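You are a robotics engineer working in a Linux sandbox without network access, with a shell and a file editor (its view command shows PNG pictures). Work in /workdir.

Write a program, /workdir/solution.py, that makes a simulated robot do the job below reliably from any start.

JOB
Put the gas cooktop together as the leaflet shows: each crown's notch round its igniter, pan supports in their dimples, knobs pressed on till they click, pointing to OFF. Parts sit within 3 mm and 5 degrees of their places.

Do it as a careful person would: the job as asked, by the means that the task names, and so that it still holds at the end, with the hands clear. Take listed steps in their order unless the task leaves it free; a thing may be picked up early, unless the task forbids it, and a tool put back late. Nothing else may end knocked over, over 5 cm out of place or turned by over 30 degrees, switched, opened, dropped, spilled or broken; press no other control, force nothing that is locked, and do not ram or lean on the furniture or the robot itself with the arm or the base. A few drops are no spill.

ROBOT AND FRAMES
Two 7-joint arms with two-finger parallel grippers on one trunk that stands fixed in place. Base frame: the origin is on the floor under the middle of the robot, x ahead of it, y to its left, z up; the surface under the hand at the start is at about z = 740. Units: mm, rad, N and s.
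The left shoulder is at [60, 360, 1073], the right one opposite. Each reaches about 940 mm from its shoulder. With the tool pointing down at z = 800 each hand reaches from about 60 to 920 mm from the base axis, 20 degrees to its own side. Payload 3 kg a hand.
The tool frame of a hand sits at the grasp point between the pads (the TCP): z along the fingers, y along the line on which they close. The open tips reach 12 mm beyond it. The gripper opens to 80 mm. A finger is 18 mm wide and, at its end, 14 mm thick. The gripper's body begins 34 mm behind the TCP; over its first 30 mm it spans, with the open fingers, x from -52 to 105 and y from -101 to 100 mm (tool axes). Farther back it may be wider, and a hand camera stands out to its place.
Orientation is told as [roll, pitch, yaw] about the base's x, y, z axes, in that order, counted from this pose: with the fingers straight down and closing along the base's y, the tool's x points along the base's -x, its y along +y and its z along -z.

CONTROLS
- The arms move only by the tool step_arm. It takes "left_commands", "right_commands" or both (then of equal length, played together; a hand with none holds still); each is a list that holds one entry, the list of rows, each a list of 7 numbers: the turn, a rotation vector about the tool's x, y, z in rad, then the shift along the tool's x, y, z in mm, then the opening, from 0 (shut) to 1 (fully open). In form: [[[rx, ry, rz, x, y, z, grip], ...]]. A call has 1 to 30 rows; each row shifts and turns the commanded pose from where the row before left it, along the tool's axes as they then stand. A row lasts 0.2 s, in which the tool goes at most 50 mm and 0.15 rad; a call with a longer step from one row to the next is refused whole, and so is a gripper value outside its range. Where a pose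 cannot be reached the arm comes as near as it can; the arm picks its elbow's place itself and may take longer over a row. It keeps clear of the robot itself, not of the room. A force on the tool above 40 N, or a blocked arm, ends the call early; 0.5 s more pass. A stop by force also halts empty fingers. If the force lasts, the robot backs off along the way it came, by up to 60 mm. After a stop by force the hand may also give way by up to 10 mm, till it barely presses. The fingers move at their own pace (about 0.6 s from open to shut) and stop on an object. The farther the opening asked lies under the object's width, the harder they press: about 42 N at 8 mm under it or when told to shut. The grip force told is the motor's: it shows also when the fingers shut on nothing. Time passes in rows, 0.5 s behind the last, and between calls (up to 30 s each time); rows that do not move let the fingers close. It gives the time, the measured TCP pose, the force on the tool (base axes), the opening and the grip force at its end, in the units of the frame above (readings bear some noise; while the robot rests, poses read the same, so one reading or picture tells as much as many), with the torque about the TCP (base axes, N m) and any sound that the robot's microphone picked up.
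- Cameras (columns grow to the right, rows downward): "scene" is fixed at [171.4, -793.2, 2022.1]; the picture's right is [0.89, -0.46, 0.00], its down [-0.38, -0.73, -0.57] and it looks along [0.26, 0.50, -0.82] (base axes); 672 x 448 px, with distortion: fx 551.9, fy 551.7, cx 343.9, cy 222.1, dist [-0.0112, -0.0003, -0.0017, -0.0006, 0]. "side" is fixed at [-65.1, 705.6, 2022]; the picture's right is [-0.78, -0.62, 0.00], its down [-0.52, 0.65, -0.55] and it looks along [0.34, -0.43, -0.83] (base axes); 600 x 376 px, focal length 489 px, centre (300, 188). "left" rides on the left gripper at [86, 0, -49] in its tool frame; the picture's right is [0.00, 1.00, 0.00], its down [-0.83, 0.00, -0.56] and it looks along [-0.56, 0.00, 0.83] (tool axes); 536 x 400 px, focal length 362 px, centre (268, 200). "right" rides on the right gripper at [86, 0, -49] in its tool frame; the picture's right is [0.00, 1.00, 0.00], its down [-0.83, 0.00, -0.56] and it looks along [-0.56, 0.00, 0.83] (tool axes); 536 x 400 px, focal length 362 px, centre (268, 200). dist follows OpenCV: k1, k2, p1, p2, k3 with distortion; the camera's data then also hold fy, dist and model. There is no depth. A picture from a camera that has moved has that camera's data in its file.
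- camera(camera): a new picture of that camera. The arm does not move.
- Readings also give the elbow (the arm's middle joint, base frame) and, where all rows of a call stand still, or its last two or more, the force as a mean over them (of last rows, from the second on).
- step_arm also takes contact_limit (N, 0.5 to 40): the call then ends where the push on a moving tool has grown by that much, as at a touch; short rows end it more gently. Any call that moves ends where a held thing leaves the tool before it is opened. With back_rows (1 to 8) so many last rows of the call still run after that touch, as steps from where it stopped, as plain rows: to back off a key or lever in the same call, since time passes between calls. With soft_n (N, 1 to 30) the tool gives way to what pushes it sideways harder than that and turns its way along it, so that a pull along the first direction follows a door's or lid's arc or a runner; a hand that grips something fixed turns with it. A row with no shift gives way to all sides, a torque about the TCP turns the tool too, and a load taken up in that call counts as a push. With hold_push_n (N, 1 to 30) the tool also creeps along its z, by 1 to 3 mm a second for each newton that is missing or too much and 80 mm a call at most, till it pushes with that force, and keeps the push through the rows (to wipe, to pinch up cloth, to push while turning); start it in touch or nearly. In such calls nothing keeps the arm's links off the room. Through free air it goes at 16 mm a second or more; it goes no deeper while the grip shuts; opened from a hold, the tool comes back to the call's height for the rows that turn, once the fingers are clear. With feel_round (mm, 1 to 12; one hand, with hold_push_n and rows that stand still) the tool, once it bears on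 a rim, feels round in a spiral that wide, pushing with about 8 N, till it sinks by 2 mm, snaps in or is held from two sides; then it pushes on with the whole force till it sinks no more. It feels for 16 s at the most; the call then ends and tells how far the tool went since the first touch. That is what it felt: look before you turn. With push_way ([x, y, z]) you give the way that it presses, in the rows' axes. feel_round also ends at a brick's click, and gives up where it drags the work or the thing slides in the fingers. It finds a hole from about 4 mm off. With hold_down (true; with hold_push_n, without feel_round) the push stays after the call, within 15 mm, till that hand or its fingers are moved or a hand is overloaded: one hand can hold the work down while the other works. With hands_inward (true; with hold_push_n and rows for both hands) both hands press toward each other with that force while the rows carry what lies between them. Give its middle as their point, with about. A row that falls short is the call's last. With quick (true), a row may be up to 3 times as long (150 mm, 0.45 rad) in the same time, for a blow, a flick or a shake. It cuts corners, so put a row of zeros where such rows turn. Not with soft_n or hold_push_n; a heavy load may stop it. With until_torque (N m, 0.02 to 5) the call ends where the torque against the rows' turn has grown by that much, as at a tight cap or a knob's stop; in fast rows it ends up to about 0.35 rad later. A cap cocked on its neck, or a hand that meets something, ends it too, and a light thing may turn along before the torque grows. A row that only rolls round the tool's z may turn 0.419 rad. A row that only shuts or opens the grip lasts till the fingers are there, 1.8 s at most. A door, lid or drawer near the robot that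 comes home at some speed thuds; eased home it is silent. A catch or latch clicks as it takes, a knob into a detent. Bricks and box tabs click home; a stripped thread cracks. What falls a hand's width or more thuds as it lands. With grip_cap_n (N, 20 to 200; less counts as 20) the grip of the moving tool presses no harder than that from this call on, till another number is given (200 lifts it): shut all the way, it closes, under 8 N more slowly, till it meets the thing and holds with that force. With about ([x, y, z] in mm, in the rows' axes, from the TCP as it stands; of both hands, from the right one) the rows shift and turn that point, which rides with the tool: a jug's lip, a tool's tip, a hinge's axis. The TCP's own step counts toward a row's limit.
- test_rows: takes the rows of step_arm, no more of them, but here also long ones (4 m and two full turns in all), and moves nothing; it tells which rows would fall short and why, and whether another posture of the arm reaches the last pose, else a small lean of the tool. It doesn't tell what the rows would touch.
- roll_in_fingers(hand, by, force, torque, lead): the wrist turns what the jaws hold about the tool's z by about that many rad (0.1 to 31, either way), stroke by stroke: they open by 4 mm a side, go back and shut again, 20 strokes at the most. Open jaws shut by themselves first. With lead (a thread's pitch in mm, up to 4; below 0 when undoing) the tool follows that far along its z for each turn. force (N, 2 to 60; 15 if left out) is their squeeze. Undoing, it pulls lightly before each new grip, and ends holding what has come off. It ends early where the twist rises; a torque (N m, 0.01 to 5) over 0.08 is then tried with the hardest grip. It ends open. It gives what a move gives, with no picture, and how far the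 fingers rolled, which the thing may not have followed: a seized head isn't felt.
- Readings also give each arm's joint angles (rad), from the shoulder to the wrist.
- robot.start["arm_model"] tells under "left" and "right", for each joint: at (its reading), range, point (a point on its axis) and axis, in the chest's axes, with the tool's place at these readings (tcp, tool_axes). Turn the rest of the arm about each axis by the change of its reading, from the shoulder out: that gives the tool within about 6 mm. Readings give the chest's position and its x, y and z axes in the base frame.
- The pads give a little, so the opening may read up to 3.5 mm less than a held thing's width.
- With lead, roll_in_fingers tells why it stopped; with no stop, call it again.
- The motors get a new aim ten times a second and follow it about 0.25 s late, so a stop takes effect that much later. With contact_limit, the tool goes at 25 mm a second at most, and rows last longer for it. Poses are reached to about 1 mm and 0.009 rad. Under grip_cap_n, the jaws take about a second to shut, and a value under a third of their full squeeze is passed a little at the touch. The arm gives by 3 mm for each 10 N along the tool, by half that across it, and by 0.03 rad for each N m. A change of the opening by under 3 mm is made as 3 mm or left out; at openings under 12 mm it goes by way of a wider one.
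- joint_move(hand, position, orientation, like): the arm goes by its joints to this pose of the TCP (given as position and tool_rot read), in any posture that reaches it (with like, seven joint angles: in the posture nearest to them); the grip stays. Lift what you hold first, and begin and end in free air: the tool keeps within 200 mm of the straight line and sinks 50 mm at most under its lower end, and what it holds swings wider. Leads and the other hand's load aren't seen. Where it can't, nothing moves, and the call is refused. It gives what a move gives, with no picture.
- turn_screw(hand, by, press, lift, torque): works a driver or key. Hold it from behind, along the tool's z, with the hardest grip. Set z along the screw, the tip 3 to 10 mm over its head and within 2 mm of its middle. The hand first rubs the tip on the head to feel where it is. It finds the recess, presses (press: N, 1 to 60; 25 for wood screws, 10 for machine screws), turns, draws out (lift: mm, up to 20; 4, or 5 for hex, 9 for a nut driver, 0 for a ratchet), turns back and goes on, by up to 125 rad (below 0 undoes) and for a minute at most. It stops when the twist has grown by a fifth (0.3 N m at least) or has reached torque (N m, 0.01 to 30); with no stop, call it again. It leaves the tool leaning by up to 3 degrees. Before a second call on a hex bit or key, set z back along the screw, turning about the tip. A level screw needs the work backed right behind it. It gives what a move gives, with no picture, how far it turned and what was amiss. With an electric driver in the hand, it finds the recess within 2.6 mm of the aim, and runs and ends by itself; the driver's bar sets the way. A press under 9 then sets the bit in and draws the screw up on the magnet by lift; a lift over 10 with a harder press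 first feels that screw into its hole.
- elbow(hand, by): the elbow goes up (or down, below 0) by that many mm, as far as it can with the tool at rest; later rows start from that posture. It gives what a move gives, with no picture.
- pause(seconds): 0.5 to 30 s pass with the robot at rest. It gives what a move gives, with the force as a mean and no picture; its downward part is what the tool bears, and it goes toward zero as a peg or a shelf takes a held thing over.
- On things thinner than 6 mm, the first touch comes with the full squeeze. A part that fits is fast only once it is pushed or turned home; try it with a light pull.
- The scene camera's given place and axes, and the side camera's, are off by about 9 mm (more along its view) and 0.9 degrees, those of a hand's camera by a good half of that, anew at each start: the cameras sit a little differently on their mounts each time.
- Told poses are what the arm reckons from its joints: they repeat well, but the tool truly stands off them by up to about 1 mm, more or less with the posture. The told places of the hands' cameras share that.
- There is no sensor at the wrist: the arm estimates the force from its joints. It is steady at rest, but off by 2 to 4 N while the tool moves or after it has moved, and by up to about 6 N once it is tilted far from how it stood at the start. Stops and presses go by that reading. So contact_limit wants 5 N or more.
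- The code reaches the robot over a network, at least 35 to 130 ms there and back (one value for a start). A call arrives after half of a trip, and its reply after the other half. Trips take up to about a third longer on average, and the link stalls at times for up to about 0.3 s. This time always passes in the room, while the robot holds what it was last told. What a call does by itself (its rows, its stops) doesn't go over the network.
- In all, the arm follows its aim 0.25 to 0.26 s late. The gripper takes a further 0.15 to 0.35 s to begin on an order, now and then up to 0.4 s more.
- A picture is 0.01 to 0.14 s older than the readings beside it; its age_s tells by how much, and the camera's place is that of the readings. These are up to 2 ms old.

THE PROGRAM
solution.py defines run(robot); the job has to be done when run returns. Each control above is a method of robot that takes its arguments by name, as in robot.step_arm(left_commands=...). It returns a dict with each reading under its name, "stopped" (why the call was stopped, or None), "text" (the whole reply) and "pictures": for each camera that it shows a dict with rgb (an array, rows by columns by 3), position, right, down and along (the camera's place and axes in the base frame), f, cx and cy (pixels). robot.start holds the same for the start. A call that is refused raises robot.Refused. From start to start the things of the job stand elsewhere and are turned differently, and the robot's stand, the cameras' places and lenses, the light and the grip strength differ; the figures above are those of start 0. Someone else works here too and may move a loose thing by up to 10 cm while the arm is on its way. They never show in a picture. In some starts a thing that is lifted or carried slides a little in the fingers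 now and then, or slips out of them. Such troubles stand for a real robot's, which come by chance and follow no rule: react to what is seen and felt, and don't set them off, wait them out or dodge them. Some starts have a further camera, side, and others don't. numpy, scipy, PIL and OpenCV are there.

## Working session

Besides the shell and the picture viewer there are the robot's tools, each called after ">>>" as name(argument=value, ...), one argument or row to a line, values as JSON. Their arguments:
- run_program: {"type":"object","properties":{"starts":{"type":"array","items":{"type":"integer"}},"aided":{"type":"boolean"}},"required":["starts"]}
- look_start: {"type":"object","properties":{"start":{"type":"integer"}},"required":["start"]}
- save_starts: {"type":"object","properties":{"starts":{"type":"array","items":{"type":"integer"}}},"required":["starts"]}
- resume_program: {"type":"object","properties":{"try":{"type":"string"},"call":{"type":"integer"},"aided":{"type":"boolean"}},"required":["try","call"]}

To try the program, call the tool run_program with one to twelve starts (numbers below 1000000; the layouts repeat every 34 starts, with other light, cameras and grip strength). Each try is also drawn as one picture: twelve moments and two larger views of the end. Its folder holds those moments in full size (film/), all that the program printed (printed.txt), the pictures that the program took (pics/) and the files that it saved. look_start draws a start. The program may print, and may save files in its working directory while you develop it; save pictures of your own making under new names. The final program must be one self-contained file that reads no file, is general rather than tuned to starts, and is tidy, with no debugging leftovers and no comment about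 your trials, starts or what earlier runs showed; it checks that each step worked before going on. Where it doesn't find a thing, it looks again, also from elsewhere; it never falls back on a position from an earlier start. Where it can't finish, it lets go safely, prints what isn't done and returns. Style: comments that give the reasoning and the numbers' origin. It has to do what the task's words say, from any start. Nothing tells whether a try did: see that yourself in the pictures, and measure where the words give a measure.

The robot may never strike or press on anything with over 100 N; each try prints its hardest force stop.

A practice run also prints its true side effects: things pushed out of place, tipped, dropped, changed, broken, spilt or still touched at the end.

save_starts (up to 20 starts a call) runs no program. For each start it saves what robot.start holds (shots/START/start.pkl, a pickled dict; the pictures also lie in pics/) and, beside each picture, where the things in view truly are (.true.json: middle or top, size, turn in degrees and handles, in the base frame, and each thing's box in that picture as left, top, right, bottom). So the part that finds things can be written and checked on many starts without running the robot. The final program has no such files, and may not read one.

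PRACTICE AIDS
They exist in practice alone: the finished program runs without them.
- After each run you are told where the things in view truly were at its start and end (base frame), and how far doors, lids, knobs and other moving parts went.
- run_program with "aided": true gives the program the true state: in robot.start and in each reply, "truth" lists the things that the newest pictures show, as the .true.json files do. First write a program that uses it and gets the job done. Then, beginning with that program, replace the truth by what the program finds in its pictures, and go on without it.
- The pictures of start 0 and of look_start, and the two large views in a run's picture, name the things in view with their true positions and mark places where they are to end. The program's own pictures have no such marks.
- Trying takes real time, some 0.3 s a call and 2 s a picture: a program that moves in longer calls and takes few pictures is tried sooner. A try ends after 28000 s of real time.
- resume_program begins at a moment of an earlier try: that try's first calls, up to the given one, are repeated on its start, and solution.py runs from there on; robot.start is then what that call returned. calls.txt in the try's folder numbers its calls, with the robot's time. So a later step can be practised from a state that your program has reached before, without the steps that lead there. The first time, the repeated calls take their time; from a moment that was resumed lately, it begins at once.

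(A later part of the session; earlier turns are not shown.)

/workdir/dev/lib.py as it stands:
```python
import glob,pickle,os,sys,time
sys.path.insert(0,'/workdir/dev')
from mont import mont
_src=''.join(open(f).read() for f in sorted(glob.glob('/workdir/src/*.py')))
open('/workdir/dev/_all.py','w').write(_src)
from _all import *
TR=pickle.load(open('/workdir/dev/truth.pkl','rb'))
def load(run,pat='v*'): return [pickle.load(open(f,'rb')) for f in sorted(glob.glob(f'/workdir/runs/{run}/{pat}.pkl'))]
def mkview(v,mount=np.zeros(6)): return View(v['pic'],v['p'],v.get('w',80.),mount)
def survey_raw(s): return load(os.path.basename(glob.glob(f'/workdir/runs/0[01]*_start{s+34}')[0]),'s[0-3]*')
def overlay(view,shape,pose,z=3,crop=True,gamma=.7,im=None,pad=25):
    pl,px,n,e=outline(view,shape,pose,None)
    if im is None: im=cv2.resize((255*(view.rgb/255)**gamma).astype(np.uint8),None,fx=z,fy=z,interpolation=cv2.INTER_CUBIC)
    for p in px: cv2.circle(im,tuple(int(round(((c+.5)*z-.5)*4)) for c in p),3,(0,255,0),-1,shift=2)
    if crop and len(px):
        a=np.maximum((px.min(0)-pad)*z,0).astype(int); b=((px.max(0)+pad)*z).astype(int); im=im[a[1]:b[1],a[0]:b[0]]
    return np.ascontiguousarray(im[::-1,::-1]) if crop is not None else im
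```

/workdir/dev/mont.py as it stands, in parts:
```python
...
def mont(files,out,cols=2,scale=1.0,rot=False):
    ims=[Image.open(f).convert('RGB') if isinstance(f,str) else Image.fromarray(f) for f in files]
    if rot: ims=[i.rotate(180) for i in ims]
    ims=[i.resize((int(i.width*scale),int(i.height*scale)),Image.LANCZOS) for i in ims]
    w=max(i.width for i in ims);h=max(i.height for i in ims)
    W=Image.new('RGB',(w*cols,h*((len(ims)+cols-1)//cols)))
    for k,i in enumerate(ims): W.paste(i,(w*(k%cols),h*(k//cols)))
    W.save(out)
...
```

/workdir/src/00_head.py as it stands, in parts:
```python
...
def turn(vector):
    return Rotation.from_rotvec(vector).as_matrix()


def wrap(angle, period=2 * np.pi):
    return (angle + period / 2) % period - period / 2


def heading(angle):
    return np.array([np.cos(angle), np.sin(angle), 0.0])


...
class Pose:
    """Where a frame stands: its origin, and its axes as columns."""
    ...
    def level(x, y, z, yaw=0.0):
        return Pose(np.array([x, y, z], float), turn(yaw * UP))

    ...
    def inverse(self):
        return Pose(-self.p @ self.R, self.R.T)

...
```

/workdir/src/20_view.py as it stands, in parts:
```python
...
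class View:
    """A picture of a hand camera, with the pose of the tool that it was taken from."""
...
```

```bash
cd /workdir && cat solution.py && cat dev/maps.py dev/mont.py && python -c "
import pickle
T=pickle.load(open('dev/truth.pkl','rb'))
print(type(T)); 
import pprint; pprint.pprint(T[1])
"; ls runs
```

```text
import numpy as np, cv2, pickle
from scipy.spatial.transform import Rotation as Rot
R0=np.diag([-1.,1,-1])
def rpy(r): return Rot.from_euler('xyz',r).as_matrix()@R0
class Arm:
    def __init__(s,robot,hand):
        s.r=robot; s.h=hand; s.grip=1.0; s.read(robot.start); s.grip=min(1,robot.start[hand+'_gripper_width']/79.9)
    def read(s,o):
        s.o=o; s.p=np.array(o[s.h+'_position'],float); s.R=rpy(o[s.h+'_tool_rot'])
        s.f=np.array(o[s.h+'_force']); s.w=o[s.h+'_gripper_width']
    def rows(s,p,R,step=45,astep=0.14,grip=None):
        if grip is not None: s.grip=grip
        rv=Rot.from_matrix(s.R.T@R).as_rotvec(); d=np.array(p,float)-s.p
        n=max(1,int(np.ceil(max(np.linalg.norm(d)/step,np.linalg.norm(rv)/astep))))
        out=[];Rc=s.R
        for i in range(n):
            out.append([*(rv/n),*(Rc.T@d/n),s.grip]); Rc=Rc@Rot.from_rotvec(rv/n).as_matrix()
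        return [[float(v) for v in r] for r in out]
    def go(s,p,R=None,step=45,astep=0.14,grip=None,**k):
        if R is None: R=s.R
        rows=s.rows(p,R,step,astep,grip)
        for i in range(0,len(rows),30):
            o=s.r.step_arm(**{s.h+'_commands':[rows[i:i+30]]},**k); s.read(o)
            if o['stopped']: break
        print(s.h,'go',np.round(p,1),'->',s.p,o[s.h+'_tool_rot'],'f',s.f,'w',s.w,'stop',o['stopped'],list(o['pictures']))
        return o
    def look(s,name=None):
        o=s.r.camera(camera=s.h); pic=o['pictures'][s.h]
        if name: pickle.dump(dict(pic=pic,p=s.p,R=s.R,truth=o.get('truth')),open(name+'.pkl','wb'))
        return pic
CAM=np.array([86.,0,-49]); TILT=np.arctan2(0.5631,0.8265)
def cam_pose(campos,yaw,pitch_from_down):
    "tool pose with the camera at campos, looking pitch_from_down off the vertical toward yaw"
    R=rpy([0,-(pitch_from_down-TILT),yaw]); return np.array(campos,float)-R@CAM,R
def aim(target,dist,yaw,tilt,up=0):
    yaw=np.radians(yaw);tilt=np.radians(tilt)
    d=np.array([np.sin(tilt)*np.cos(yaw),np.sin(tilt)*np.sin(yaw),-np.cos(tilt)])
    return cam_pose(np.array(target,float)-dist*d,yaw,tilt+np.radians(up))
def Y(deg): return rpy([0,0,np.radians(deg)])
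def gripto(A,g,n=5,**k):
    A.grip=g; o=A.r.step_arm(**{A.h+'_commands':[[[0,0,0,0,0,0,g]]*n]},**k); A.read(o); print('grip',g,A.w,o[A.h+'_finger_force'],A.p,A.f); return o
def snap(A,name,B=None):
    o=A.o if name[0]=='s' else A.r.pause(seconds=.5); A.read(o); c=A.r.camera(camera=A.h); d=dict(pic=c['pictures'][A.h],p=A.p,R=A.R,w=A.w,truth=c.get('truth'),q=o[A.h+'_joint angles'],t=o['time'])
    if B: B.read(o); d.update(pB=B.p,RB=B.R,qB=o[B.h+'_joint angles'])
    pickle.dump(d,open(name+'.pkl','wb')); return d
def both(robot,L,Rr,pl,pr):
    n=max(len(L.rows(*pl)),len(Rr.rows(*pr)))
    def rows(A,p,R):
        rv=Rot.from_matrix(A.R.T@R).as_rotvec(); d=np.array(p,float)-A.p; Rc=A.R; out=[]
        for i in range(n):
            out.append([float(v) for v in [*(rv/n),*(Rc.T@d/n),A.grip]]); Rc=Rc@Rot.from_rotvec(rv/n).as_matrix()
        return out+[[0,0,0,0,0,0,A.grip]]*2
    o=robot.step_arm(left_commands=[rows(L,*pl)],right_commands=[rows(Rr,*pr)]); L.read(o); Rr.read(o)
    if max(np.abs(L.p-pl[0]).max(),np.abs(Rr.p-pr[0]).max())>3: print("short")
def run(robot):
    L=Arm(robot,'left'); Rr=Arm(robot,'right')
    both(robot,L,Rr,([L.p[0],L.p[1],1160],L.R),([Rr.p[0],Rr.p[1],1160],Rr.R))
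    k=0
    for x,z,t,yr,yl in [(400,1270,5,-470,210),(590,1270,20,-470,210),(590,1270,20,-130,560),(400,1270,5,-130,560)]:
        both(robot,L,Rr,cam_pose([x,yl,z],0,np.radians(t)),cam_pose([x,yr,z],0,np.radians(t)))
        snap(Rr,'s%dR'%k); snap(L,'s%dL'%k); k+=1
import sys,os; sys.path.insert(0,'/workdir/dev')
from meas import *
T=pickle.load(open('/workdir/dev/truth.pkl','rb'))
def survey(s): return load(os.path.basename(glob.glob(f'/workdir/runs/0[01]*_start{s+34}')[0]),'s[0-3]*')
def top(v,z,res=3.):
    X,Y=np.meshgrid(np.arange(1250,100,-res),np.arange(1050,-850,-res),indexing='ij'); cam=cam_of(v)
    P=np.stack([X,Y,0*X+z],-1); uv=cam.proj(P).astype(np.float32)
    ok=(uv[...,0]>0)&(uv[...,0]<535)&(uv[...,1]>0)&(uv[...,1]<399)&~((uv[...,1]>270)&(abs(uv[...,0]-268)>90))
    return cv2.remap(v['pic']['rgb'],uv[...,0],uv[...,1],cv2.INTER_LINEAR),ok/np.linalg.norm(P-cam.p,axis=-1)
def mosaic(s):
    r=[top(v,740) for v in survey(s)]; W=np.array([w for _,w in r]); I=np.array([i for i,_ in r])
    return (np.take_along_axis(I,W.argmax(0)[None,...,None],0)[0]*(W.max(0)>0)[...,None]).astype(np.uint8)
if __name__=='__main__':
    ims=[]
    for s in (2,3,10,12,16,22,24,29,33):
        im=mosaic(s).copy(); px=lambda x,y:(int((1050-y)/3),int((1250-x)/3))
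        for y in (-360,360): cv2.circle(im,px(60,y),800//3,(0,255,255),1)
        for x in range(200,1300,100):
            for y in range(-800,1100,100): cv2.circle(im,px(x,y),1,(255,0,0) if y and x!=500 else (0,255,255),-1)
        for t in T[s]:
            if t['name']=='leaflet': cv2.polylines(im,[np.array([px(*(np.array(t['centre'][:2])+rz(np.radians(t['yaw']))[:2,:2]@[a*210,b*96.5])) for a,b in((1,1),(1,-1),(-1,-1),(-1,1))])],True,(255,0,255))
        cv2.putText(im,str(s),(5,25),0,.8,(255,255,255),2); ims.append(im)
    mont(ims,'/workdir/v/a.png',3)
import sys
from PIL import Image
def mont(files,out,cols=2,scale=1.0,rot=False):
    ims=[Image.open(f).convert('RGB') if isinstance(f,str) else Image.fromarray(f) for f in files]
    if rot: ims=[i.rotate(180) for i in ims]
    ims=[i.resize((int(i.width*scale),int(i.height*scale)),Image.LANCZOS) for i in ims]
    w=max(i.width for i in ims);h=max(i.height for i in ims)
    W=Image.new('RGB',(w*cols,h*((len(ims)+cols-1)//cols)))
    for k,i in enumerate(ims): W.paste(i,(w*(k%cols),h*(k//cols)))
    W.save(out)
if __name__=='__main__':
    mont(sys.argv[5:],sys.argv[1],int(sys.argv[2]),float(sys.argv[3]),sys.argv[4]=='1')
<class 'dict'>
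[{'box': [172, 233, 195, 256],
  'centre': [647.0, 366.0, 751.0],
  'foot_top_z': [740.0, 762.0],
  'name': 'large burner crown',
  'size': [69.0, 69.0, 22.0],
  'tilt': 0,
  'yaw': 107.0},
 {'box': [129, 252, 153, 275],
  'centre': [712.0, 493.0, 746.0],
  'foot_top_z': [740.0, 752.0],
  'name': 'large burner cap',
  'size': [72.0, 72.0, 12.0],
  'tilt': 0,
  'yaw': 80.0},
 {'box': [161, 257, 245, 341],
  'centre': [490.0, 450.0, 762.0],
  'foot_top_z': [740.0, 784.0],
  'name': 'pan support',
  'size': [181.0, 181.0, 44.0],
  'tilt': 0,
  'yaw': -88.0},
 {'centre': [667.0, -519.0, 744.0],
  'foot_top_z': [740.0, 749.0],
  'name': 'spindle seal',
  'size': [23.0, 24.0, 9.0],
  'tilt': 0,
  'yaw': 164.0},
 {'box': [291, 83, 306, 98],
  'centre': [707.0, -287.0, 751.0],
  'foot_top_z': [740.0, 762.0],
  'name': 'small burner crown',
  'size': [51.0, 51.0, 22.0],
  'tilt': 0,
  'yaw': -140.0},
 {'box': [284, 59, 299, 73],
  'centre': [792.0, -351.0, 746.0],
  'foot_top_z': [740.0, 752.0],
  'name': 'small burner cap',
  'size': [54.0, 54.0, 12.0],
  'tilt': 0,
  'yaw': 173.0},
 {'box': [334, 90, 406, 156],
  'centre': [442.0, -349.0, 762.0],
  'foot_top_z': [740.0, 784.0],
  'name': 'pan support',
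  'size': [181.0, 181.0, 44.0],
  'tilt': 0,
  'yaw': 178.0},
 {'box': [328, 107, 335, 114],
  'centre': [573.0, -300.0, 744.0],
  'foot_top_z': [740.0, 749.0],
  'name': 'spindle seal',
  'size': [23.0, 24.0, 9.0],
  'tilt': 0,
  'yaw': 50.0},
 {'box': [269, 50, 279, 63],
  'centre': [865.0, -341.0, 753.0],
  'foot_top_z': [740.0, 766.0],
  'name': 'cooktop knob',
  'size': [38.0, 38.0, 26.0],
  'tilt': 0,
  'yaw': -7.0},
 {'centre': [673.0, -375.0, 753.0],
  'foot_top_z': [740.0, 766.0],
  'name': 'cooktop knob',
  'size': [38.0, 38.0, 26.0],
  'tilt': 0,
  'yaw': 4.0},
 {'box': [135, 11, 275, 167],
  'centre': [897.0, -56.0, 873.0],
  'foot_top_z': [740.0, 1005.0],
  'name': 'leaflet',
  'size': [420.0, 193.0, 265.0],
  'tilt': 0,
  'yaw': -92.0}]
003_start1
004_start1
005_start1
006_start1
007_start1
009_start34
009_start35
009_start36
009_start37
009_start38
009_start39
009_start40
009_start41
009_start42
009_start43
009_start44
009_start45
010_start46
010_start47
010_start48
010_start49
010_start50
010_start51
010_start52
010_start53
010_start54
010_start55
010_start56
011_start57
011_start58
011_start59
011_start60
011_start61
011_start62
011_start63
011_start64
011_start65
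011_start66
011_start67
```

View /workdir/start0/pics/000_scene.png

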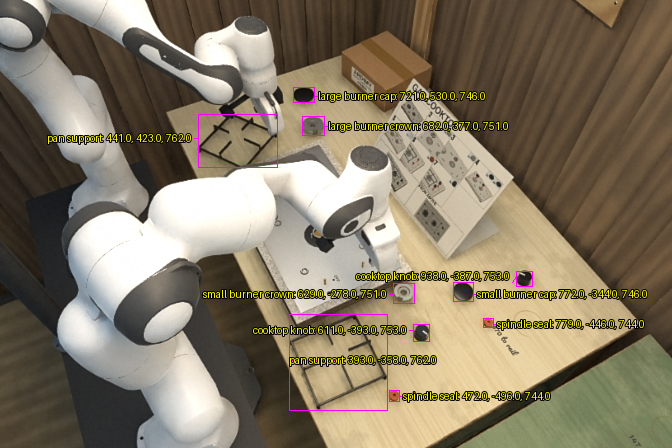

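```bash
cd /workdir && cat > /tmp/a.py <<'E'
import sys; sys.path.insert(0,'/workdir/dev')
from lib import *
ims=[v['pic']['rgb'] for v in survey_raw(5)]
mont(ims,'/workdir/v/a.png',4,0.9,True)
for s in range(34):
    print(s,' '.join('%s(%d,%d)'%({'large burner crown':'CR','large burner cap':'CA','pan support':'P','spindle seal':'s','small burner crown':'cr','small burner cap':'ca','cooktop knob':'k','leaflet':'L'}[t['name']],*t['centre'][:2]) for t in TR[s]))
E
python /tmp/a.py
```

```text
0 CR(682,377) CA(721,530) P(441,423) s(779,-446) cr(629,-278) ca(772,-344) P(393,-358) s(472,-496) k(938,-387) k(611,-393) L(871,-27)
1 CR(647,366) CA(712,493) P(490,450) s(667,-519) cr(707,-287) ca(792,-351) P(442,-349) s(573,-300) k(865,-341) k(673,-375) L(897,-56)
2 CR(496,793) CA(511,641) P(313,809) s(834,124) cr(607,46) ca(468,-17) P(309,-57) s(471,-236) k(699,-189) k(761,48) L(693,321)
3 CR(680,287) CA(818,358) P(505,385) s(845,-456) cr(768,-471) ca(665,-383) P(489,-582) s(749,-608) k(812,-550) k(384,-392) L(877,-72)
4 CR(527,338) CA(576,489) P(320,410) s(608,-275) cr(860,-353) ca(248,-282) P(340,-476) s(459,-310) k(719,-204) k(660,-341) L(745,67)
5 CR(732,391) CA(628,488) P(429,471) s(700,-46) cr(748,-366) ca(642,-287) P(440,-428) s(649,-413) k(935,-345) k(844,-225) L(855,43)
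6 CR(639,460) CA(770,478) P(439,510) s(893,-348) cr(554,-447) ca(733,-462) P(436,-250) s(650,-184) k(886,-137) k(634,-327) L(855,149)
7 CR(604,331) CA(736,361) P(405,486) s(892,-246) cr(592,-286) ca(564,-438) P(396,-352) s(797,-248) k(742,-524) k(818,-407) L(838,56)
8 CR(597,364) CA(718,378) P(424,462) s(885,-235) cr(626,-356) ca(487,-538) P(429,-367) s(720,-273) k(753,-497) k(812,-253) L(829,72)
9 CR(725,306) CA(708,419) P(485,425) s(818,-270) cr(854,-365) ca(875,-490) P(510,-424) s(619,-589) k(732,-441) k(685,-353) L(874,4)
10 CR(662,314) CA(680,493) P(421,536) s(651,-27) cr(540,-265) ca(666,-244) P(377,-392) s(547,-333) k(516,-493) k(762,-268) L(801,33)
11 CR(821,325) CA(661,498) P(443,468) s(688,-475) cr(465,-270) ca(807,-247) P(419,-430) s(612,-334) k(605,-480) k(902,-290) L(784,39)
12 CR(759,323) CA(637,377) P(467,337) s(900,-362) cr(684,-342) ca(564,-579) P(488,-433) s(787,-482) k(668,-542) k(775,-418)
13 CR(367,451) CA(586,582) P(428,617) s(716,-258) cr(686,-417) ca(546,-361) P(301,-273) s(531,-250) k(596,-142) k(496,-192) L(721,141)
14 CR(732,377) CA(732,622) P(525,443) s(768,-368) cr(659,-232) ca(749,-437) P(467,-326) s(723,-280) k(884,-235) k(649,-382) L(860,25)
15 CR(647,508) CA(498,569) P(312,560) s(781,-119) cr(602,-456) ca(464,-406) P(311,-259) s(550,-224) k(525,-319) k(640,-113) L(768,176)
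16 CR(636,282) CA(743,237) P(423,279) s(856,-476) cr(645,-396) ca(624,-521) P(445,-536) s(721,-598) k(845,-561) k(359,-378) L(828,-51)
17 CR(595,483) CA(484,503) P(311,516) s(525,-257) cr(336,-174) ca(615,-421) P(337,-359) s(631,-266) k(882,-225) k(647,-345) L(769,133)
18 CR(750,282) CA(634,427) P(409,409) s(613,-353) cr(614,-474) ca(797,-331) P(406,-476) s(579,-552) k(756,-432) k(877,-422) L(854,-34)
19 CR(569,240) CA(755,304) P(470,425) s(767,-297) cr(822,-546) ca(704,-470) P(399,-457) s(610,-637) k(570,-505) k(861,-325) L(856,-1)
20 CR(513,654) CA(652,642) P(321,740) s(586,-73) cr(768,27) ca(662,26) P(362,-103) s(748,-79) k(546,-256) k(687,-81) L(773,309)
21 CR(588,450) CA(722,496) P(379,485) s(886,-200) cr(597,-397) ca(648,-311) P(416,-355) s(736,-368) k(649,-135) k(810,-247) L(824,99)
22 CR(596,229) CA(721,308) P(420,302) s(823,-382) cr(707,-302) ca(806,-505) P(433,-443) s(905,-408) k(752,-368) k(616,-543) L(863,-24)
23 CR(619,271) CA(573,429) P(403,359) s(664,-289) cr(685,-361) ca(700,-444) P(400,-432) s(776,-398) k(833,-323) k(787,-474) L(758,-16)
24 CR(791,347) CA(686,430) P(508,524) s(804,-341) cr(709,-299) ca(729,-411) P(524,-411) s(810,-155) k(839,-254) k(894,-485)
25 CR(550,446) CA(771,507) P(362,451) s(827,-153) cr(898,-229) ca(575,-393) P(363,-385) s(733,-452) k(637,-255) k(646,-132) L(797,142)
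26 CR(624,432) CA(747,580) P(436,540) s(688,-114) cr(597,-232) ca(597,-314) P(413,-353) s(845,-109) k(859,-256) k(773,-369) L(826,165)
27 CR(534,289) CA(668,415) P(370,429) s(714,-454) cr(691,-253) ca(693,-571) P(447,-545) s(652,-126) k(730,-327) k(507,-400) L(809,22)
28 CR(557,397) CA(669,551) P(388,513) s(617,-242) cr(522,-227) ca(746,-273) P(421,-411) s(635,-315) k(873,-303) k(590,-437) L(725,103)
29 CR(724,433) CA(890,578) P(510,485) s(760,-222) cr(842,-227) ca(837,-388) P(527,-413) s(930,-216) k(843,-302) k(676,-286) L(931,140)
30 CR(713,375) CA(560,443) P(353,539) s(473,-254) cr(633,-469) ca(823,-323) P(464,-404) s(641,-196) k(570,-226) k(663,-281) L(739,49)
31 CR(562,381) CA(539,580) P(376,483) s(732,-224) cr(626,-251) ca(528,-433) P(361,-361) s(759,-377) k(734,-457) k(513,-317) L(783,105)
32 CR(740,441) CA(692,554) P(457,571) s(635,-260) cr(584,-190) ca(786,-223) P(424,-291) s(564,-404) k(719,-445) k(626,-317) L(802,139)
33 CR(586,374) CA(512,512) P(310,467) s(631,-540) cr(611,-403) ca(689,-325) P(434,-476) s(614,-318) k(859,-258) k(714,-471) L(694,-29)
```

View /workdir/v/a.png

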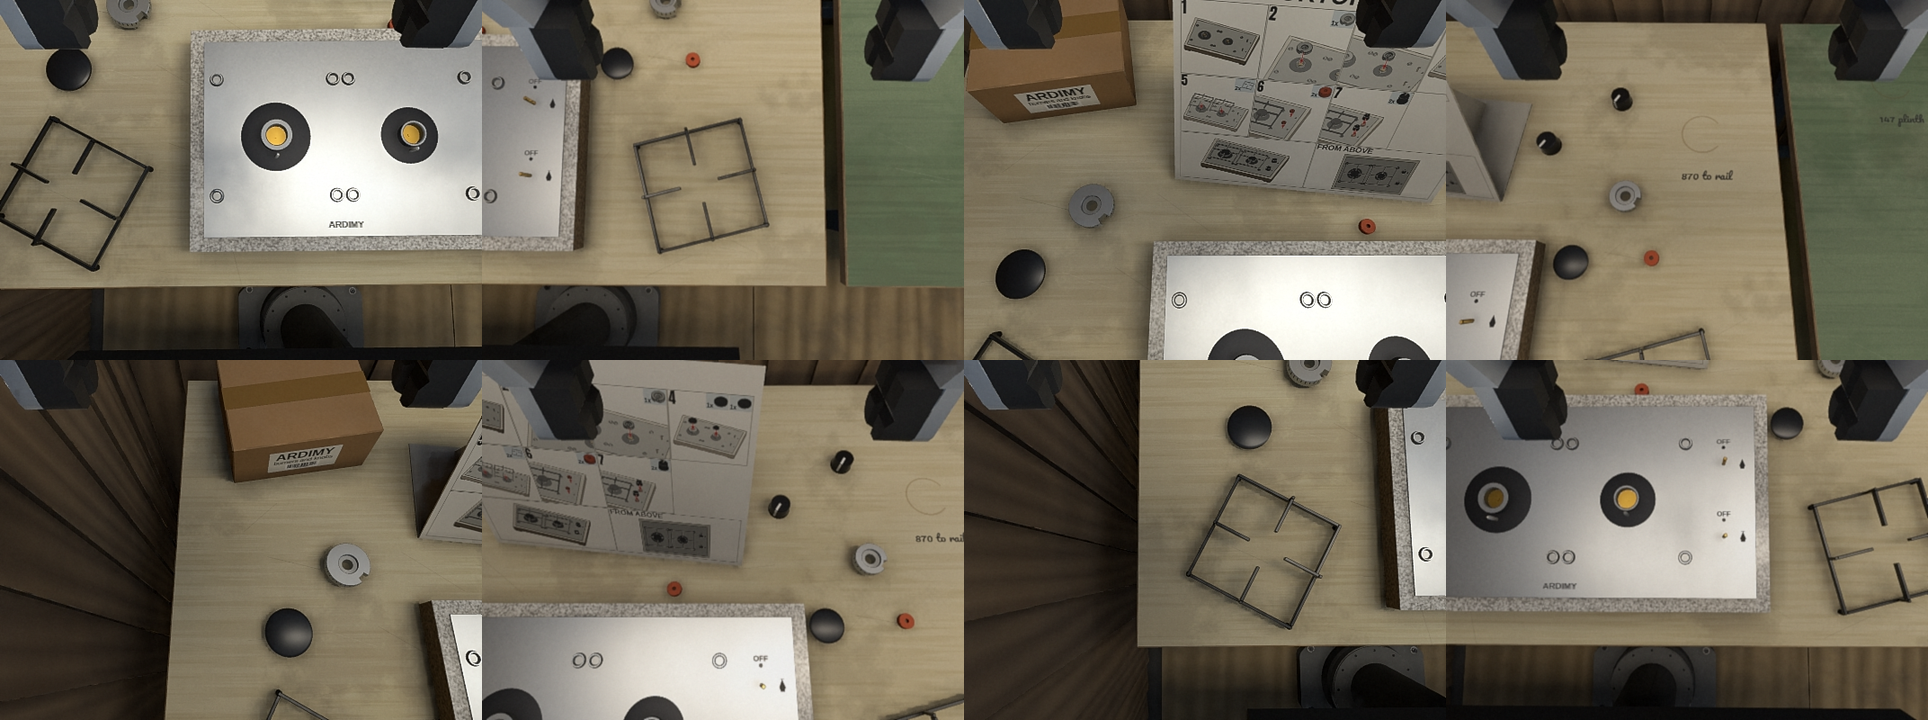

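```bash
cd /workdir && cat > src/40_arm.py <<'E'
# ---------------------------------------------------------------------------- the arms

FULL_OPENING = 80.0
TOOL_DOWN = np.diag([-1.0, 1.0, -1.0])


def stance(point, yaw, lean=0.0):
    """A pose of the tool with the jaws closing level: x, y, z, yaw and lean.

    The camera looks toward the yaw, which is not wrapped since the wrist has end stops.
    A positive lean points the fingers the same way and brings the camera underneath.
    """
    return np.r_[point, yaw, lean].astype(float)


def tool_pose(at):
    return Pose(at[:3], turn(at[3] * UP) @ turn([0, -at[4], 0]) @ TOOL_DOWN)


def raised(at, by):
    return at + (0, 0, by, 0, 0)


def between(path, pace):
    """Stances along a path, at most pace (mm) and 0.14 rad apart; the first one is left out."""
    for start, end in zip(path, path[1:]):
        leg = end - start
        count = int(np.ceil(max(np.linalg.norm(leg[:3]) / pace, np.linalg.norm(leg[3:]) / 0.14, 1)))
        yield from np.linspace(start, end, count + 1)[1:]


class Arm:
    def __init__(self, robot, side):
        self.robot, self.side = robot, side
        self.sign = 1 if side == "left" else -1
        self.mount = np.zeros(6)
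        self.at = np.zeros(5)
        self.read(robot.start)
        self.grip = self.opening

    def read(self, reply):
        roll, pitch, yaw = reply[self.side + "_tool_rot"]
        self.tool = Pose(np.array(reply[self.side + "_position"], float),
                         Rotation.from_euler("xyz", [roll, pitch, yaw]).as_matrix() @ TOOL_DOWN)
        self.at = stance(self.tool.p, self.at[3] + wrap(yaw - self.at[3]), -pitch)
        self.force = np.array(reply[self.side + "_force"], float)
        self.opening = reply[self.side + "_gripper_width"]
        self.reply = reply

    def rows(self, stances):
        rows, last = [], self.tool
        for at in stances:
            pose = tool_pose(at)
            step = last.inverse() * pose
            rows.append([*Rotation.from_matrix(step.R).as_rotvec(), *step.p])
            last = pose
        return rows

    def play(self, rows, **options):
        grip = float(np.clip(self.grip / FULL_OPENING, 0, 1))
        commands = [[[float(value) for value in row] + [grip] for row in rows]]
        self.read(self.robot.step_arm(**{self.side + "_commands": commands}, **options))
        return self.reply["stopped"]

    def move(self, *path, pace=45.0, **options):
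        """Go through these stances in straight lines; tells why the arm was stopped, if it was."""
        stances = list(between([self.at, *path], pace))
        # Two still rows at the end let the arm settle.
        stances += stances[-1:] * 2
        while stances:
            chunk, stances = (stances[:20], stances[20:]) if len(stances) > 30 else (stances, [])
            self.at[3] = self.at[3]
            rows = self.rows(chunk)
            before = self.at[3]
            stopped = self.play(rows, **options)
            self.at[3] = chunk[-1][3] + wrap(self.at[3] - chunk[-1][3]) if not stopped else self.at[3]
            if stopped:
                return stopped
        return None

    def set_jaws(self, opening, **options):
        self.grip = opening
        self.play([np.zeros(6)] * 3, **options)

    def look(self):
        picture = self.robot.camera(camera=self.side)["pictures"][self.side]
        return View(picture, self.tool.p, self.opening, self.mount)


E
cat > dev/build.py <<'E'
import glob,sys
src=''.join(open(f).read() for f in sorted(glob.glob('/workdir/src/*.py')))
for extra in sys.argv[1:]: src+='\n\n'+open(extra).read()
open('/workdir/solution.py','w').write(src.rstrip()+'\n')
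print(len(src.splitlines()),'lines')
E
cat > dev/exp1.py <<'E'
import pickle
def snap(A,name):
    c=A.robot.camera(camera=A.side)
    pickle.dump(dict(pic=c['pictures'][A.side],p=A.tool.p,R=A.tool.R,w=A.opening,truth=c.get('truth'),side=A.side,at=A.at),open(name+'.pkl','wb'))
    return c
def say(A,tag):
    r=A.reply
    print(tag,np.round(A.at[:3],1),np.round(np.degrees(A.at[3:]),1),'f',A.force,'tq',r[A.side+'_wrist_torque'],'w',A.opening,r[A.side+'_finger_force'],r['stopped'],[ (k,r[k]) for k in r if not k.startswith(('left','right','chest')) and k not in('text','pictures','truth','stopped','time')])
def run(robot):
    L,R=Arm(robot,'left'),Arm(robot,'right')
    ck=Pose.level(555.6,-35.2,790)
    rad=np.radians
    def job(A,name,xy,z,yaw,opening,cap,to,zt,yaw2,press=0,off=0):
        g=stance([*xy,z],rad(yaw)); g[:3]-=off*heading(g[3])
        A.grip=opening
        A.move(stance([*A.at[:2],900],A.at[3]),stance([*g[:2],900],g[3]),raised(g,60)); snap(A,name+'0')
        A.move(g,pace=15); snap(A,name+'1')
        A.set_jaws(0,grip_cap_n=cap); say(A,name+' grip')
        h=stance(ck([*to,0])+(0,0,z-740+zt),rad(yaw2)); h[:3]-=off*heading(h[3])
        A.move(stance([*g[:2],z+110],g[3]),pace=25); say(A,'lift'); snap(A,name+'2')
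        A.move(stance([*h[:2],z+110],h[3]),raised(h,30),pace=30); say(A,'hover'); snap(A,name+'3')
        A.move(raised(h,-4),pace=3,contact_limit=7); say(A,'down'); snap(A,name+'4')
        if press:
            for n in (12,25):
                A.play([np.zeros(6)]*15,hold_push_n=n); say(A,'press%d'%n); print(A.reply['text'][-300:])
            snap(A,name+'5')
        A.set_jaws(opening); say(A,'open')
        A.move(raised(h,25),pace=15); say(A,'up'); snap(A,name+'6')
        A.move(stance([*h[:2],900],h[3])); c=snap(A,name+'7')
    R.move(stance([400,-450,950],0))
    job(L,'a',(647,366),762,-163,80,25,(0,195),4,0)
    job(L,'c',(712,493),754.5,0,80,25,(0,195),23,0)
    L.move(stance([450,500,950],0))
    job(R,'b',(707,-287),762,-50,70,25,(0,0),4,0)
    job(R,'d',(792,-351),754.5,0,70,25,(0,0),23,0)
    job(R,'f',(442,-349),784,-2,30,200,(0,0),0,0,off=39)
    R.move(stance([400,-450,950],0))
    job(L,'e',(490,450),784,2,30,200,(0,195),0,0,off=-39)
    L.move(stance([450,500,950],0))
    job(R,'g',(667,-519),754,0,40,25,(55,-143),0,0,press=1)
    job(R,'h',(573,-300),754,90,40,25,(-55,-143),0,90,press=1)
    job(R,'i',(673,-375),764,184,55,200,(55,-143),0,90,press=1)
    job(R,'j',(865,-341),764,83,55,200,(-55,-143),0,0,press=1)
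E
python dev/build.py dev/exp1.py
```

```text
555 lines
```

>>> run_program(
  starts=[1],
  aided=true,
)

```text
start 1: the program ran to its end; ended at 244 s after 176 calls; force stops 0; side effects: none; picture: runs/012_start1/film.png
truly, at the start (base frame, mm): large burner crown middle [647.0, 366.0, 751.0], turned 107.0 degrees; large burner cap middle [712.0, 493.0, 746.0], turned 80.0 degrees; pan support middle [490.0, 450.0, 762.0], turned -88.0 degrees; spindle seal middle [667.0, -519.0, 744.0], turned 164.0 degrees; small burner crown middle [707.0, -287.0, 751.0], turned -140.0 degrees; small burner cap middle [792.0, -351.0, 746.0], turned 173.0 degrees; pan support middle [442.0, -349.0, 762.0], turned 178.0 degrees; spindle seal middle [573.0, -300.0, 744.0], turned 50.0 degrees; cooktop knob middle [865.0, -341.0, 753.0], turned -7.0 degrees; cooktop knob middle [673.0, -375.0, 753.0], turned 4.0 degrees; leaflet middle [897.0, -56.0, 873.0], turned -92.0 degrees
truly, at the end (base frame, mm): large burner crown middle [556.0, 160.0, 804.0], turned -89.0 degrees; large burner cap middle [556.0, 160.0, 816.0], turned 79.0 degrees; pan support middle [556.0, 160.0, 812.0], turned -90.0 degrees; small burner crown middle [555.0, -35.0, 804.0], turned -90.0 degrees; small burner cap middle [555.0, -35.0, 816.0], turned 172.0 degrees; pan support middle [556.0, -35.0, 812.0], turned 180.0 degrees; spindle seal middle [486.0, -273.0, 744.0], turned 48.0 degrees; cooktop knob middle [865.0, -341.0, 753.0], turned -7.0 degrees; cooktop knob middle [610.0, -178.0, 805.0], turned -90.0 degrees; leaflet middle [897.0, -56.0, 873.0], turned -92.0 degrees
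bout the tool's z of: [4.014, -2.967]
chest position: [-0.4, 0.3, 1073.0]
chest axes: [[1.0, 0.0, 0.0003], [0.0, 1.0, -0.0001], [-0.0003, 0.0001, 1.0]]
press25 [ 610.6 -177.9  815.5] [89.5  0.1] f [-8.8 -2.5 25.2] tq [-0.22, 0.32, -0.03] w 33.5 44.1 None [('heard', 'snap')]
 44.1
right_joint angles: [0.393, 0.506, -0.07, 2.1, 0.07, 0.538, -1.29]
right_elbow: [270.1, -278.8, 1310.0]
right joints allow a turn about the tool's z of: [4.014, -2.967]
chest position: [-0.7, 0.1, 1073.0]
chest axes: [[1.0, 0.0, 0.0007], [0.0, 1.0, -0.0001], [-0.0007, 0.0001, 1.0]]
heard: snap
open [ 610.6 -177.9  815.5] [89.5  0.1] f [0.9 1.  0.9] tq [-0.1, 0.15, 0.02] w 54.6 0.0 None []
up [ 610.3 -178.5  828.5] [90.   0.1] f [ 1.1 -1.1  0.6] tq [-0.02, 0.27, 0.07] w 54.6 0.1 None []
j grip [ 863.8 -341.2  788. ] [82.8 -0. ] f [ 1.  -0.6  0.3] tq [-0.05, 0.23, 0.09] w 0.0 34.2 None []
lift [ 864.8 -340.8  874.2] [82.8 -0. ] f [ 1.2 -1.4  0.5] tq [0.0, 0.15, 0.03] w 0.0 33.3 None []
hover [ 499.5 -180.4  845.3] [ 0.2 -0. ] f [ 2.8 -0.3  0.7] tq [-0.01, 0.46, 0.12] w 0.0 33.9 None []
down [ 499.8 -179.2  826.4] [ 0.2 -0. ] f [ 0.6 -1.1  1.7] tq [0.01, 0.14, 0.09] w 0.0 34.3 stopped in row 9 (right hand): the force on the tool changed by as much as was asked; the commanded pose now lies on the row's line, as far along as the tool got [('stopped in row 9 (right hand)', "the force on the tool changed by as much as was asked; the commanded pose now lies on the row's line, as far along as the tool got")]
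press12 [ 499.8 -179.3  826.3] [0.2 0.1] f [-2.7 -2.8 11.4] tq [0.0, 0.19, 0.09] w 0.0 34.2 None []
t_finger_force: 34.2
right_joint angles: [0.572, 0.274, -0.166, 2.477, 0.12, 0.396, 0.298]
right_elbow: [205.0, -282.9, 1354.9]
right joints allow a turn about the tool's z of: [2.443, -4.712]
chest position: [-0.1, -0.4, 1073.1]
chest axes: [[1.0, 0.0, 0.0002], [0.0, 1.0, 0.0], [-0.0002, 0.0, 1.0]]
press25 [ 499.9 -179.2  826.3] [ 0.2 -0. ] f [-7.3 -4.7 23.9] tq [0.0, 0.2, 0.1] w 0.0 34.1 None []
_finger_force: 34.1
right_joint angles: [0.574, 0.276, -0.168, 2.473, 0.117, 0.401, 0.302]
right_elbow: [204.9, -282.0, 1354.9]
right joints allow a turn about the tool's z of: [2.443, -4.712]
chest position: [-0.4, -0.4, 1073.1]
chest axes: [[1.0, 0.0, 0.0006], [0.0, 1.0, 0.0], [-0.0006, 0.0, 1.0]]
open [ 499.8 -179.3  826.2] [ 0.2 -0.2] f [ 0.5 -0.4  1.7] tq [0.09, 0.12, 0.13] w 55.0 0.1 None []
up [ 501.3 -177.7  829.8] [ 0.2 -0.2] f [-0.5 -0.1  0.6] tq [0.04, 0.16, 0.01] w 55.0 0.0 None []
```

```bash
cd /workdir && grep -v -E "^(right_|chest|right joints|left_|left joints|t_finger|_finger| 44)" runs/012_start1/printed.txt | cut -c1-230 | sed 's/the force on the tool changed.*/TOUCH/'
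```

```text
a grip [647.2 366.3 762. ] [-1.63e+02 -1.00e-01] f [ 0.5  0.8 -0.4] tq [0.01, -0.01, 0.06] w 69.0 26.2 None []
lift [647.  365.7 872.6] [-1.63e+02  1.00e-01] f [ 0.8  1.5 -1.5] tq [-0.1, 0.02, 0.12] w 69.0 26.4 None []
hover [555.6 160.3 845.8] [-0.3  0.1] f [-1.  1. -2.] tq [-0.13, -0.21, 0.21] w 69.0 26.2 None []
down [555.7 160.  821.4] [0.1 0.1] f [-0.6  0.1 -0.4] tq [0.13, 0.01, 0.13] w 69.0 26.3 stopped in row 11 (left hand): TOUCH
open [555.7 160.  821.5] [0.1 0.1] f [-0.4 -0.3 -0.2] tq [0.13, 0.0, 0.13] w 80.0 0.0 None []
up [555.7 160.2 840.5] [ 0.1 -0.3] f [ 0.5  0.7 -1.7] tq [-0.11, -0.03, 0.0] w 80.0 0.0 None []
c grip [711.5 492.7 754.7] [ 0.1 -0.2] f [-0.8  0.5 -2.1] tq [-0.1, -0.03, 0.27] w 70.6 26.5 None []
lift [712.4 493.4 864.4] [ 0.1 -0.2] f [ 0.3  0.1 -2.8] tq [-0.06, -0.08, 0.14] w 70.6 25.8 None []
hover [554.6 160.2 858.4] [-0.1 -0. ] f [-0.3  1.4 -1.3] tq [-0.16, -0.17, 0.05] w 70.6 25.9 None []
down [556.1 160.3 825.3] [-0.1 -0. ] f [0.3 0.5 2.4] tq [-0.06, 0.02, 0.18] w 70.6 26.3 None []
open [555.9 160.3 824.1] [-0.1 -0. ] f [ 0.3  0.7 -0.5] tq [0.05, -0.02, 0.17] w 80.0 0.1 None []
up [555.4 159.4 852.1] [ 0.4 -0.2] f [ 1.6  1.5 -1.9] tq [-0.02, 0.14, 0.14] w 80.0 0.0 None []
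b grip [ 707.  -287.7  761.9] [-50.4  -0. ] f [ 1.1 -1.2 -0.8] tq [0.13, 0.21, 0.07] w 50.7 25.8 None []
lift [ 706.6 -286.9  872.1] [-49.9   0.1] f [ 1.5 -1.3 -0.9] tq [0.18, 0.34, -0.08] w 50.7 26.0 None []
hover [555.8 -35.4 845.6] [ 0.  -0.2] f [ 2.  -0.7  0.7] tq [-0.11, 0.34, 0.16] w 50.7 25.6 None []
down [556.1 -35.4 814.9] [0.  0.3] f [2.6 0.4 5. ] tq [0.02, 0.17, 0.02] w 50.7 25.9 None []
open [556.2 -35.4 814.9] [0.  0.3] f [ 1.3 -0.5  1.4] tq [-0.06, 0.16, 0.02] w 69.4 0.0 None []
up [554.4 -35.  838.8] [ 0.  -0.1] f [ 1.7  0.6 -0.4] tq [-0.12, 0.2, -0.16] w 69.4 0.1 None []
d grip [ 791.9 -350.4  754.8] [-0.3  0.1] f [1.1 0.1 1. ] tq [-0.11, 0.21, 0.07] w 53.0 21.6 None []
lift [ 791.8 -352.   865. ] [ 0.2 -0.1] f [ 2.3 -0.4 -0.8] tq [0.09, 0.31, -0.01] w 53.0 21.9 None []
hover [556.4 -34.2 857.5] [ 0. -0.] f [ 2.3 -0.7 -0.6] tq [-0.04, 0.35, -0.12] w 53.0 22.1 None []
down [555.8 -35.3 825.6] [-0.3 -0. ] f [ 2.5 -2.2  4.9] tq [0.13, 0.59, -0.06] w 53.0 21.9 None []
open [555.8 -35.3 825.6] [-0.3 -0.1] f [ 3.  -1.7  1.8] tq [0.22, 0.56, -0.05] w 69.8 0.0 None []
up [555.1 -35.8 850.8] [ 0.2 -0. ] f [ 2.9 -1.9 -0.3] tq [0.12, 0.39, 0.0] w 69.8 0.1 None []
f grip [ 402.8 -347.6  783.5] [-1.8 -0.3] f [ 1.  -2.3  1.6] tq [0.15, 0.13, 0.07] w 4.7 44.0 None []
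lift [ 402.5 -348.   894.3] [-2.   0.3] f [ 1.6 -1.4 -2.5] tq [0.18, 0.49, -0.1] w 4.7 44.2 None []
hover [517.4 -35.  863.9] [-0.4  0.1] f [ 2.4  0.2 -3.2] tq [-0.06, 0.51, 0.05] w 4.7 43.4 None []
down [516.8 -35.1 833.7] [ 0.1 -0.1] f [ 2.8 -0.7 -2.7] tq [0.06, 0.48, 0.08] w 4.7 44.3 stopped in row 13 (right hand): TOUCH
open [516.8 -35.1 833.7] [ 0.1 -0.1] f [ 2.6 -0.6  0.4] tq [0.0, 0.31, 0.07] w 29.6 0.1 None []
up [516.8 -35.4 858.8] [ 0.1 -0.1] f [ 0.9 -2.6  0.2] tq [0.11, 0.26, 0.1] w 29.6 0.0 None []
e grip [528.5 451.2 784.8] [ 2.  -0.1] f [-1.7  1.5 -0.6] tq [-0.26, -0.33, 0.02] w 4.7 44.1 None []
lift [528.7 452.1 894. ] [2.3 0.2] f [ 1.2  1.  -5.2] tq [-0.01, -0.05, 0.07] w 4.7 44.3 None []
hover [594.9 158.4 863.3] [-0.3 -0.3] f [ 0.9  0.8 -4.7] tq [0.05, -0.12, 0.21] w 4.7 44.0 None []
down [594.4 160.2 834.7] [ 0.1 -0.2] f [-1.   1.1 -3.6] tq [-0.02, -0.24, 0.24] w 4.7 44.2 stopped in row 13 (left hand): TOUCH
open [594.5 160.2 834.7] [ 0.1 -0.2] f [-0.9  1.1 -0.6] tq [0.02, -0.05, 0.16] w 29.6 0.2 None []
up [594.5 160.2 859.3] [ 0.1 -0.2] f [-0.7 -0.2 -3.2] tq [-0.01, -0.09, 0.11] w 29.6 0.0 None []
g grip [ 666.1 -519.3  754.1] [0.1 0.1] f [ 2.2 -2.1  1. ] tq [0.03, 0.34, 0.07] w 21.1 24.0 None []
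lift [ 667.6 -518.5  864.1] [0.1 0.1] f [ 1.8 -1.2  1.1] tq [0.1, 0.39, 0.12] w 21.1 24.0 None []
hover [ 611.5 -177.9  833.8] [ 0.  -0.3] f [ 1.2 -0.8  0.8] tq [0.09, 0.15, 0.09] w 21.1 24.1 None []
down [ 611.2 -177.8  826.7] [ 0.  -0.3] f [ 1.  -1.3  0.2] tq [0.02, 0.31, 0.08] w 21.1 23.8 stopped in row 5 (right hand): TOUCH
press12 [ 611.1 -177.9  825.6] [ 0.  -0.3] f [-3.8 -3.2 10.8] tq [0.02, 0.39, 0.09] w 21.1 24.0 None []
press25 [ 611.4 -177.9  819.4] [0.  0.3] f [-8.4 -6.1 25.7] tq [-0.13, 0.22, 0.07] w 22.2 25.0 None []
ht_finger_force: 25.0
open [ 611.4 -177.9  819.4] [0.  0.4] f [ 1.3 -0.5 -0.2] tq [-0.06, 0.24, 0.07] w 40.2 0.1 None []
up [ 610.3 -177.8  817.4] [ 0.  -0.7] f [ 2.1 -0.9  0.7] tq [0.07, 0.23, -0.04] w 40.2 0.1 None []
h grip [ 573.5 -299.9  754.5] [89.9 -0. ] f [-0.5  0.7  0.6] tq [-0.06, 0.15, 0.1] w 0.0 18.9 None []
lift [ 572.7 -300.2  863.7] [89.8 -0. ] f [2.7 0.2 1.3] tq [-0.1, 0.33, 0.16] w 0.0 18.3 None []
hover [ 499.9 -178.7  834.4] [90.2  0.1] f [ 1.3  0.6 -0.3] tq [-0.16, 0.18, 0.06] w 0.0 19.0 None []
down [ 500.5 -178.2  826.3] [90.2  0.1] f [ 0.4 -0.2  1.7] tq [-0.05, 0.11, 0.02] w 0.0 18.1 stopped in row 5 (right hand): TOUCH
press12 [ 500.5 -178.2  826.3] [90.2  0.1] f [-3.2 -1.9 11.7] tq [-0.06, 0.15, 0.04] w 0.0 18.4 None []
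press25 [ 500.5 -178.2  826.3] [90.2 -0. ] f [-7.4 -3.5 24.1] tq [-0.1, 0.19, 0.02] w 0.0 18.6 None []
_force: 18.6
open [ 500.6 -178.4  826.3] [90.2 -0. ] f [ 1.1 -0.1  1.7] tq [0.05, 0.33, -0.03] w 40.2 0.1 None []
up [ 500.5 -178.5  820. ] [90.2 -0. ] f [1.4 0.3 0.4] tq [-0.06, 0.33, 0.03] w 40.2 0.1 None []
i grip [ 672.8 -374.7  763.7] [184.1  -0. ] f [ 1.8 -0.3  2.1] tq [-0.12, 0.35, -0.06] w 33.5 43.9 None []
lift [ 673.  -375.3  874.5] [1.841e+02 1.000e-01] f [-0.2  0.3  0.4] tq [-0.24, 0.12, 0.03] w 33.5 44.3 None []
hover [ 611.6 -178.4  843.9] [90.1  0.1] f [ 2.6 -1.   0.9] tq [-0.06, 0.32, 0.09] w 33.5 44.0 None []
down [ 610.9 -178.2  817.1] [89.6  0.1] f [0.8 1.  0.9] tq [-0.1, 0.2, 0.07] w 33.5 44.0 stopped in row 12 (right hand): TOUCH
press12 [ 611.2 -177.9  816.9] [89.6  0.1] f [-1.5  1.1 10.9] tq [-0.13, 0.26, 0.07] w 33.5 43.5 None []
ger_force: 43.5
press25 [ 610.6 -177.9  815.5] [89.5  0.1] f [-8.8 -2.5 25.2] tq [-0.22, 0.32, -0.03] w 33.5 44.1 None [('heard', 'snap')]
heard: snap
open [ 610.6 -177.9  815.5] [89.5  0.1] f [0.9 1.  0.9] tq [-0.1, 0.15, 0.02] w 54.6 0.0 None []
up [ 610.3 -178.5  828.5] [90.   0.1] f [ 1.1 -1.1  0.6] tq [-0.02, 0.27, 0.07] w 54.6 0.1 None []
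j grip [ 863.8 -341.2  788. ] [82.8 -0. ] f [ 1.  -0.6  0.3] tq [-0.05, 0.23, 0.09] w 0.0 34.2 None []
lift [ 864.8 -340.8  874.2] [82.8 -0. ] f [ 1.2 -1.4  0.5] tq [0.0, 0.15, 0.03] w 0.0 33.3 None []
hover [ 499.5 -180.4  845.3] [ 0.2 -0. ] f [ 2.8 -0.3  0.7] tq [-0.01, 0.46, 0.12] w 0.0 33.9 None []
down [ 499.8 -179.2  826.4] [ 0.2 -0. ] f [ 0.6 -1.1  1.7] tq [0.01, 0.14, 0.09] w 0.0 34.3 stopped in row 9 (right hand): TOUCH
press12 [ 499.8 -179.3  826.3] [0.2 0.1] f [-2.7 -2.8 11.4] tq [0.0, 0.19, 0.09] w 0.0 34.2 None []
press25 [ 499.9 -179.2  826.3] [ 0.2 -0. ] f [-7.3 -4.7 23.9] tq [0.0, 0.2, 0.1] w 0.0 34.1 None []
open [ 499.8 -179.3  826.2] [ 0.2 -0.2] f [ 0.5 -0.4  1.7] tq [0.09, 0.12, 0.13] w 55.0 0.1 None []
up [ 501.3 -177.7  829.8] [ 0.2 -0.2] f [-0.5 -0.1  0.6] tq [0.04, 0.16, 0.01] w 55.0 0.0 None []
```

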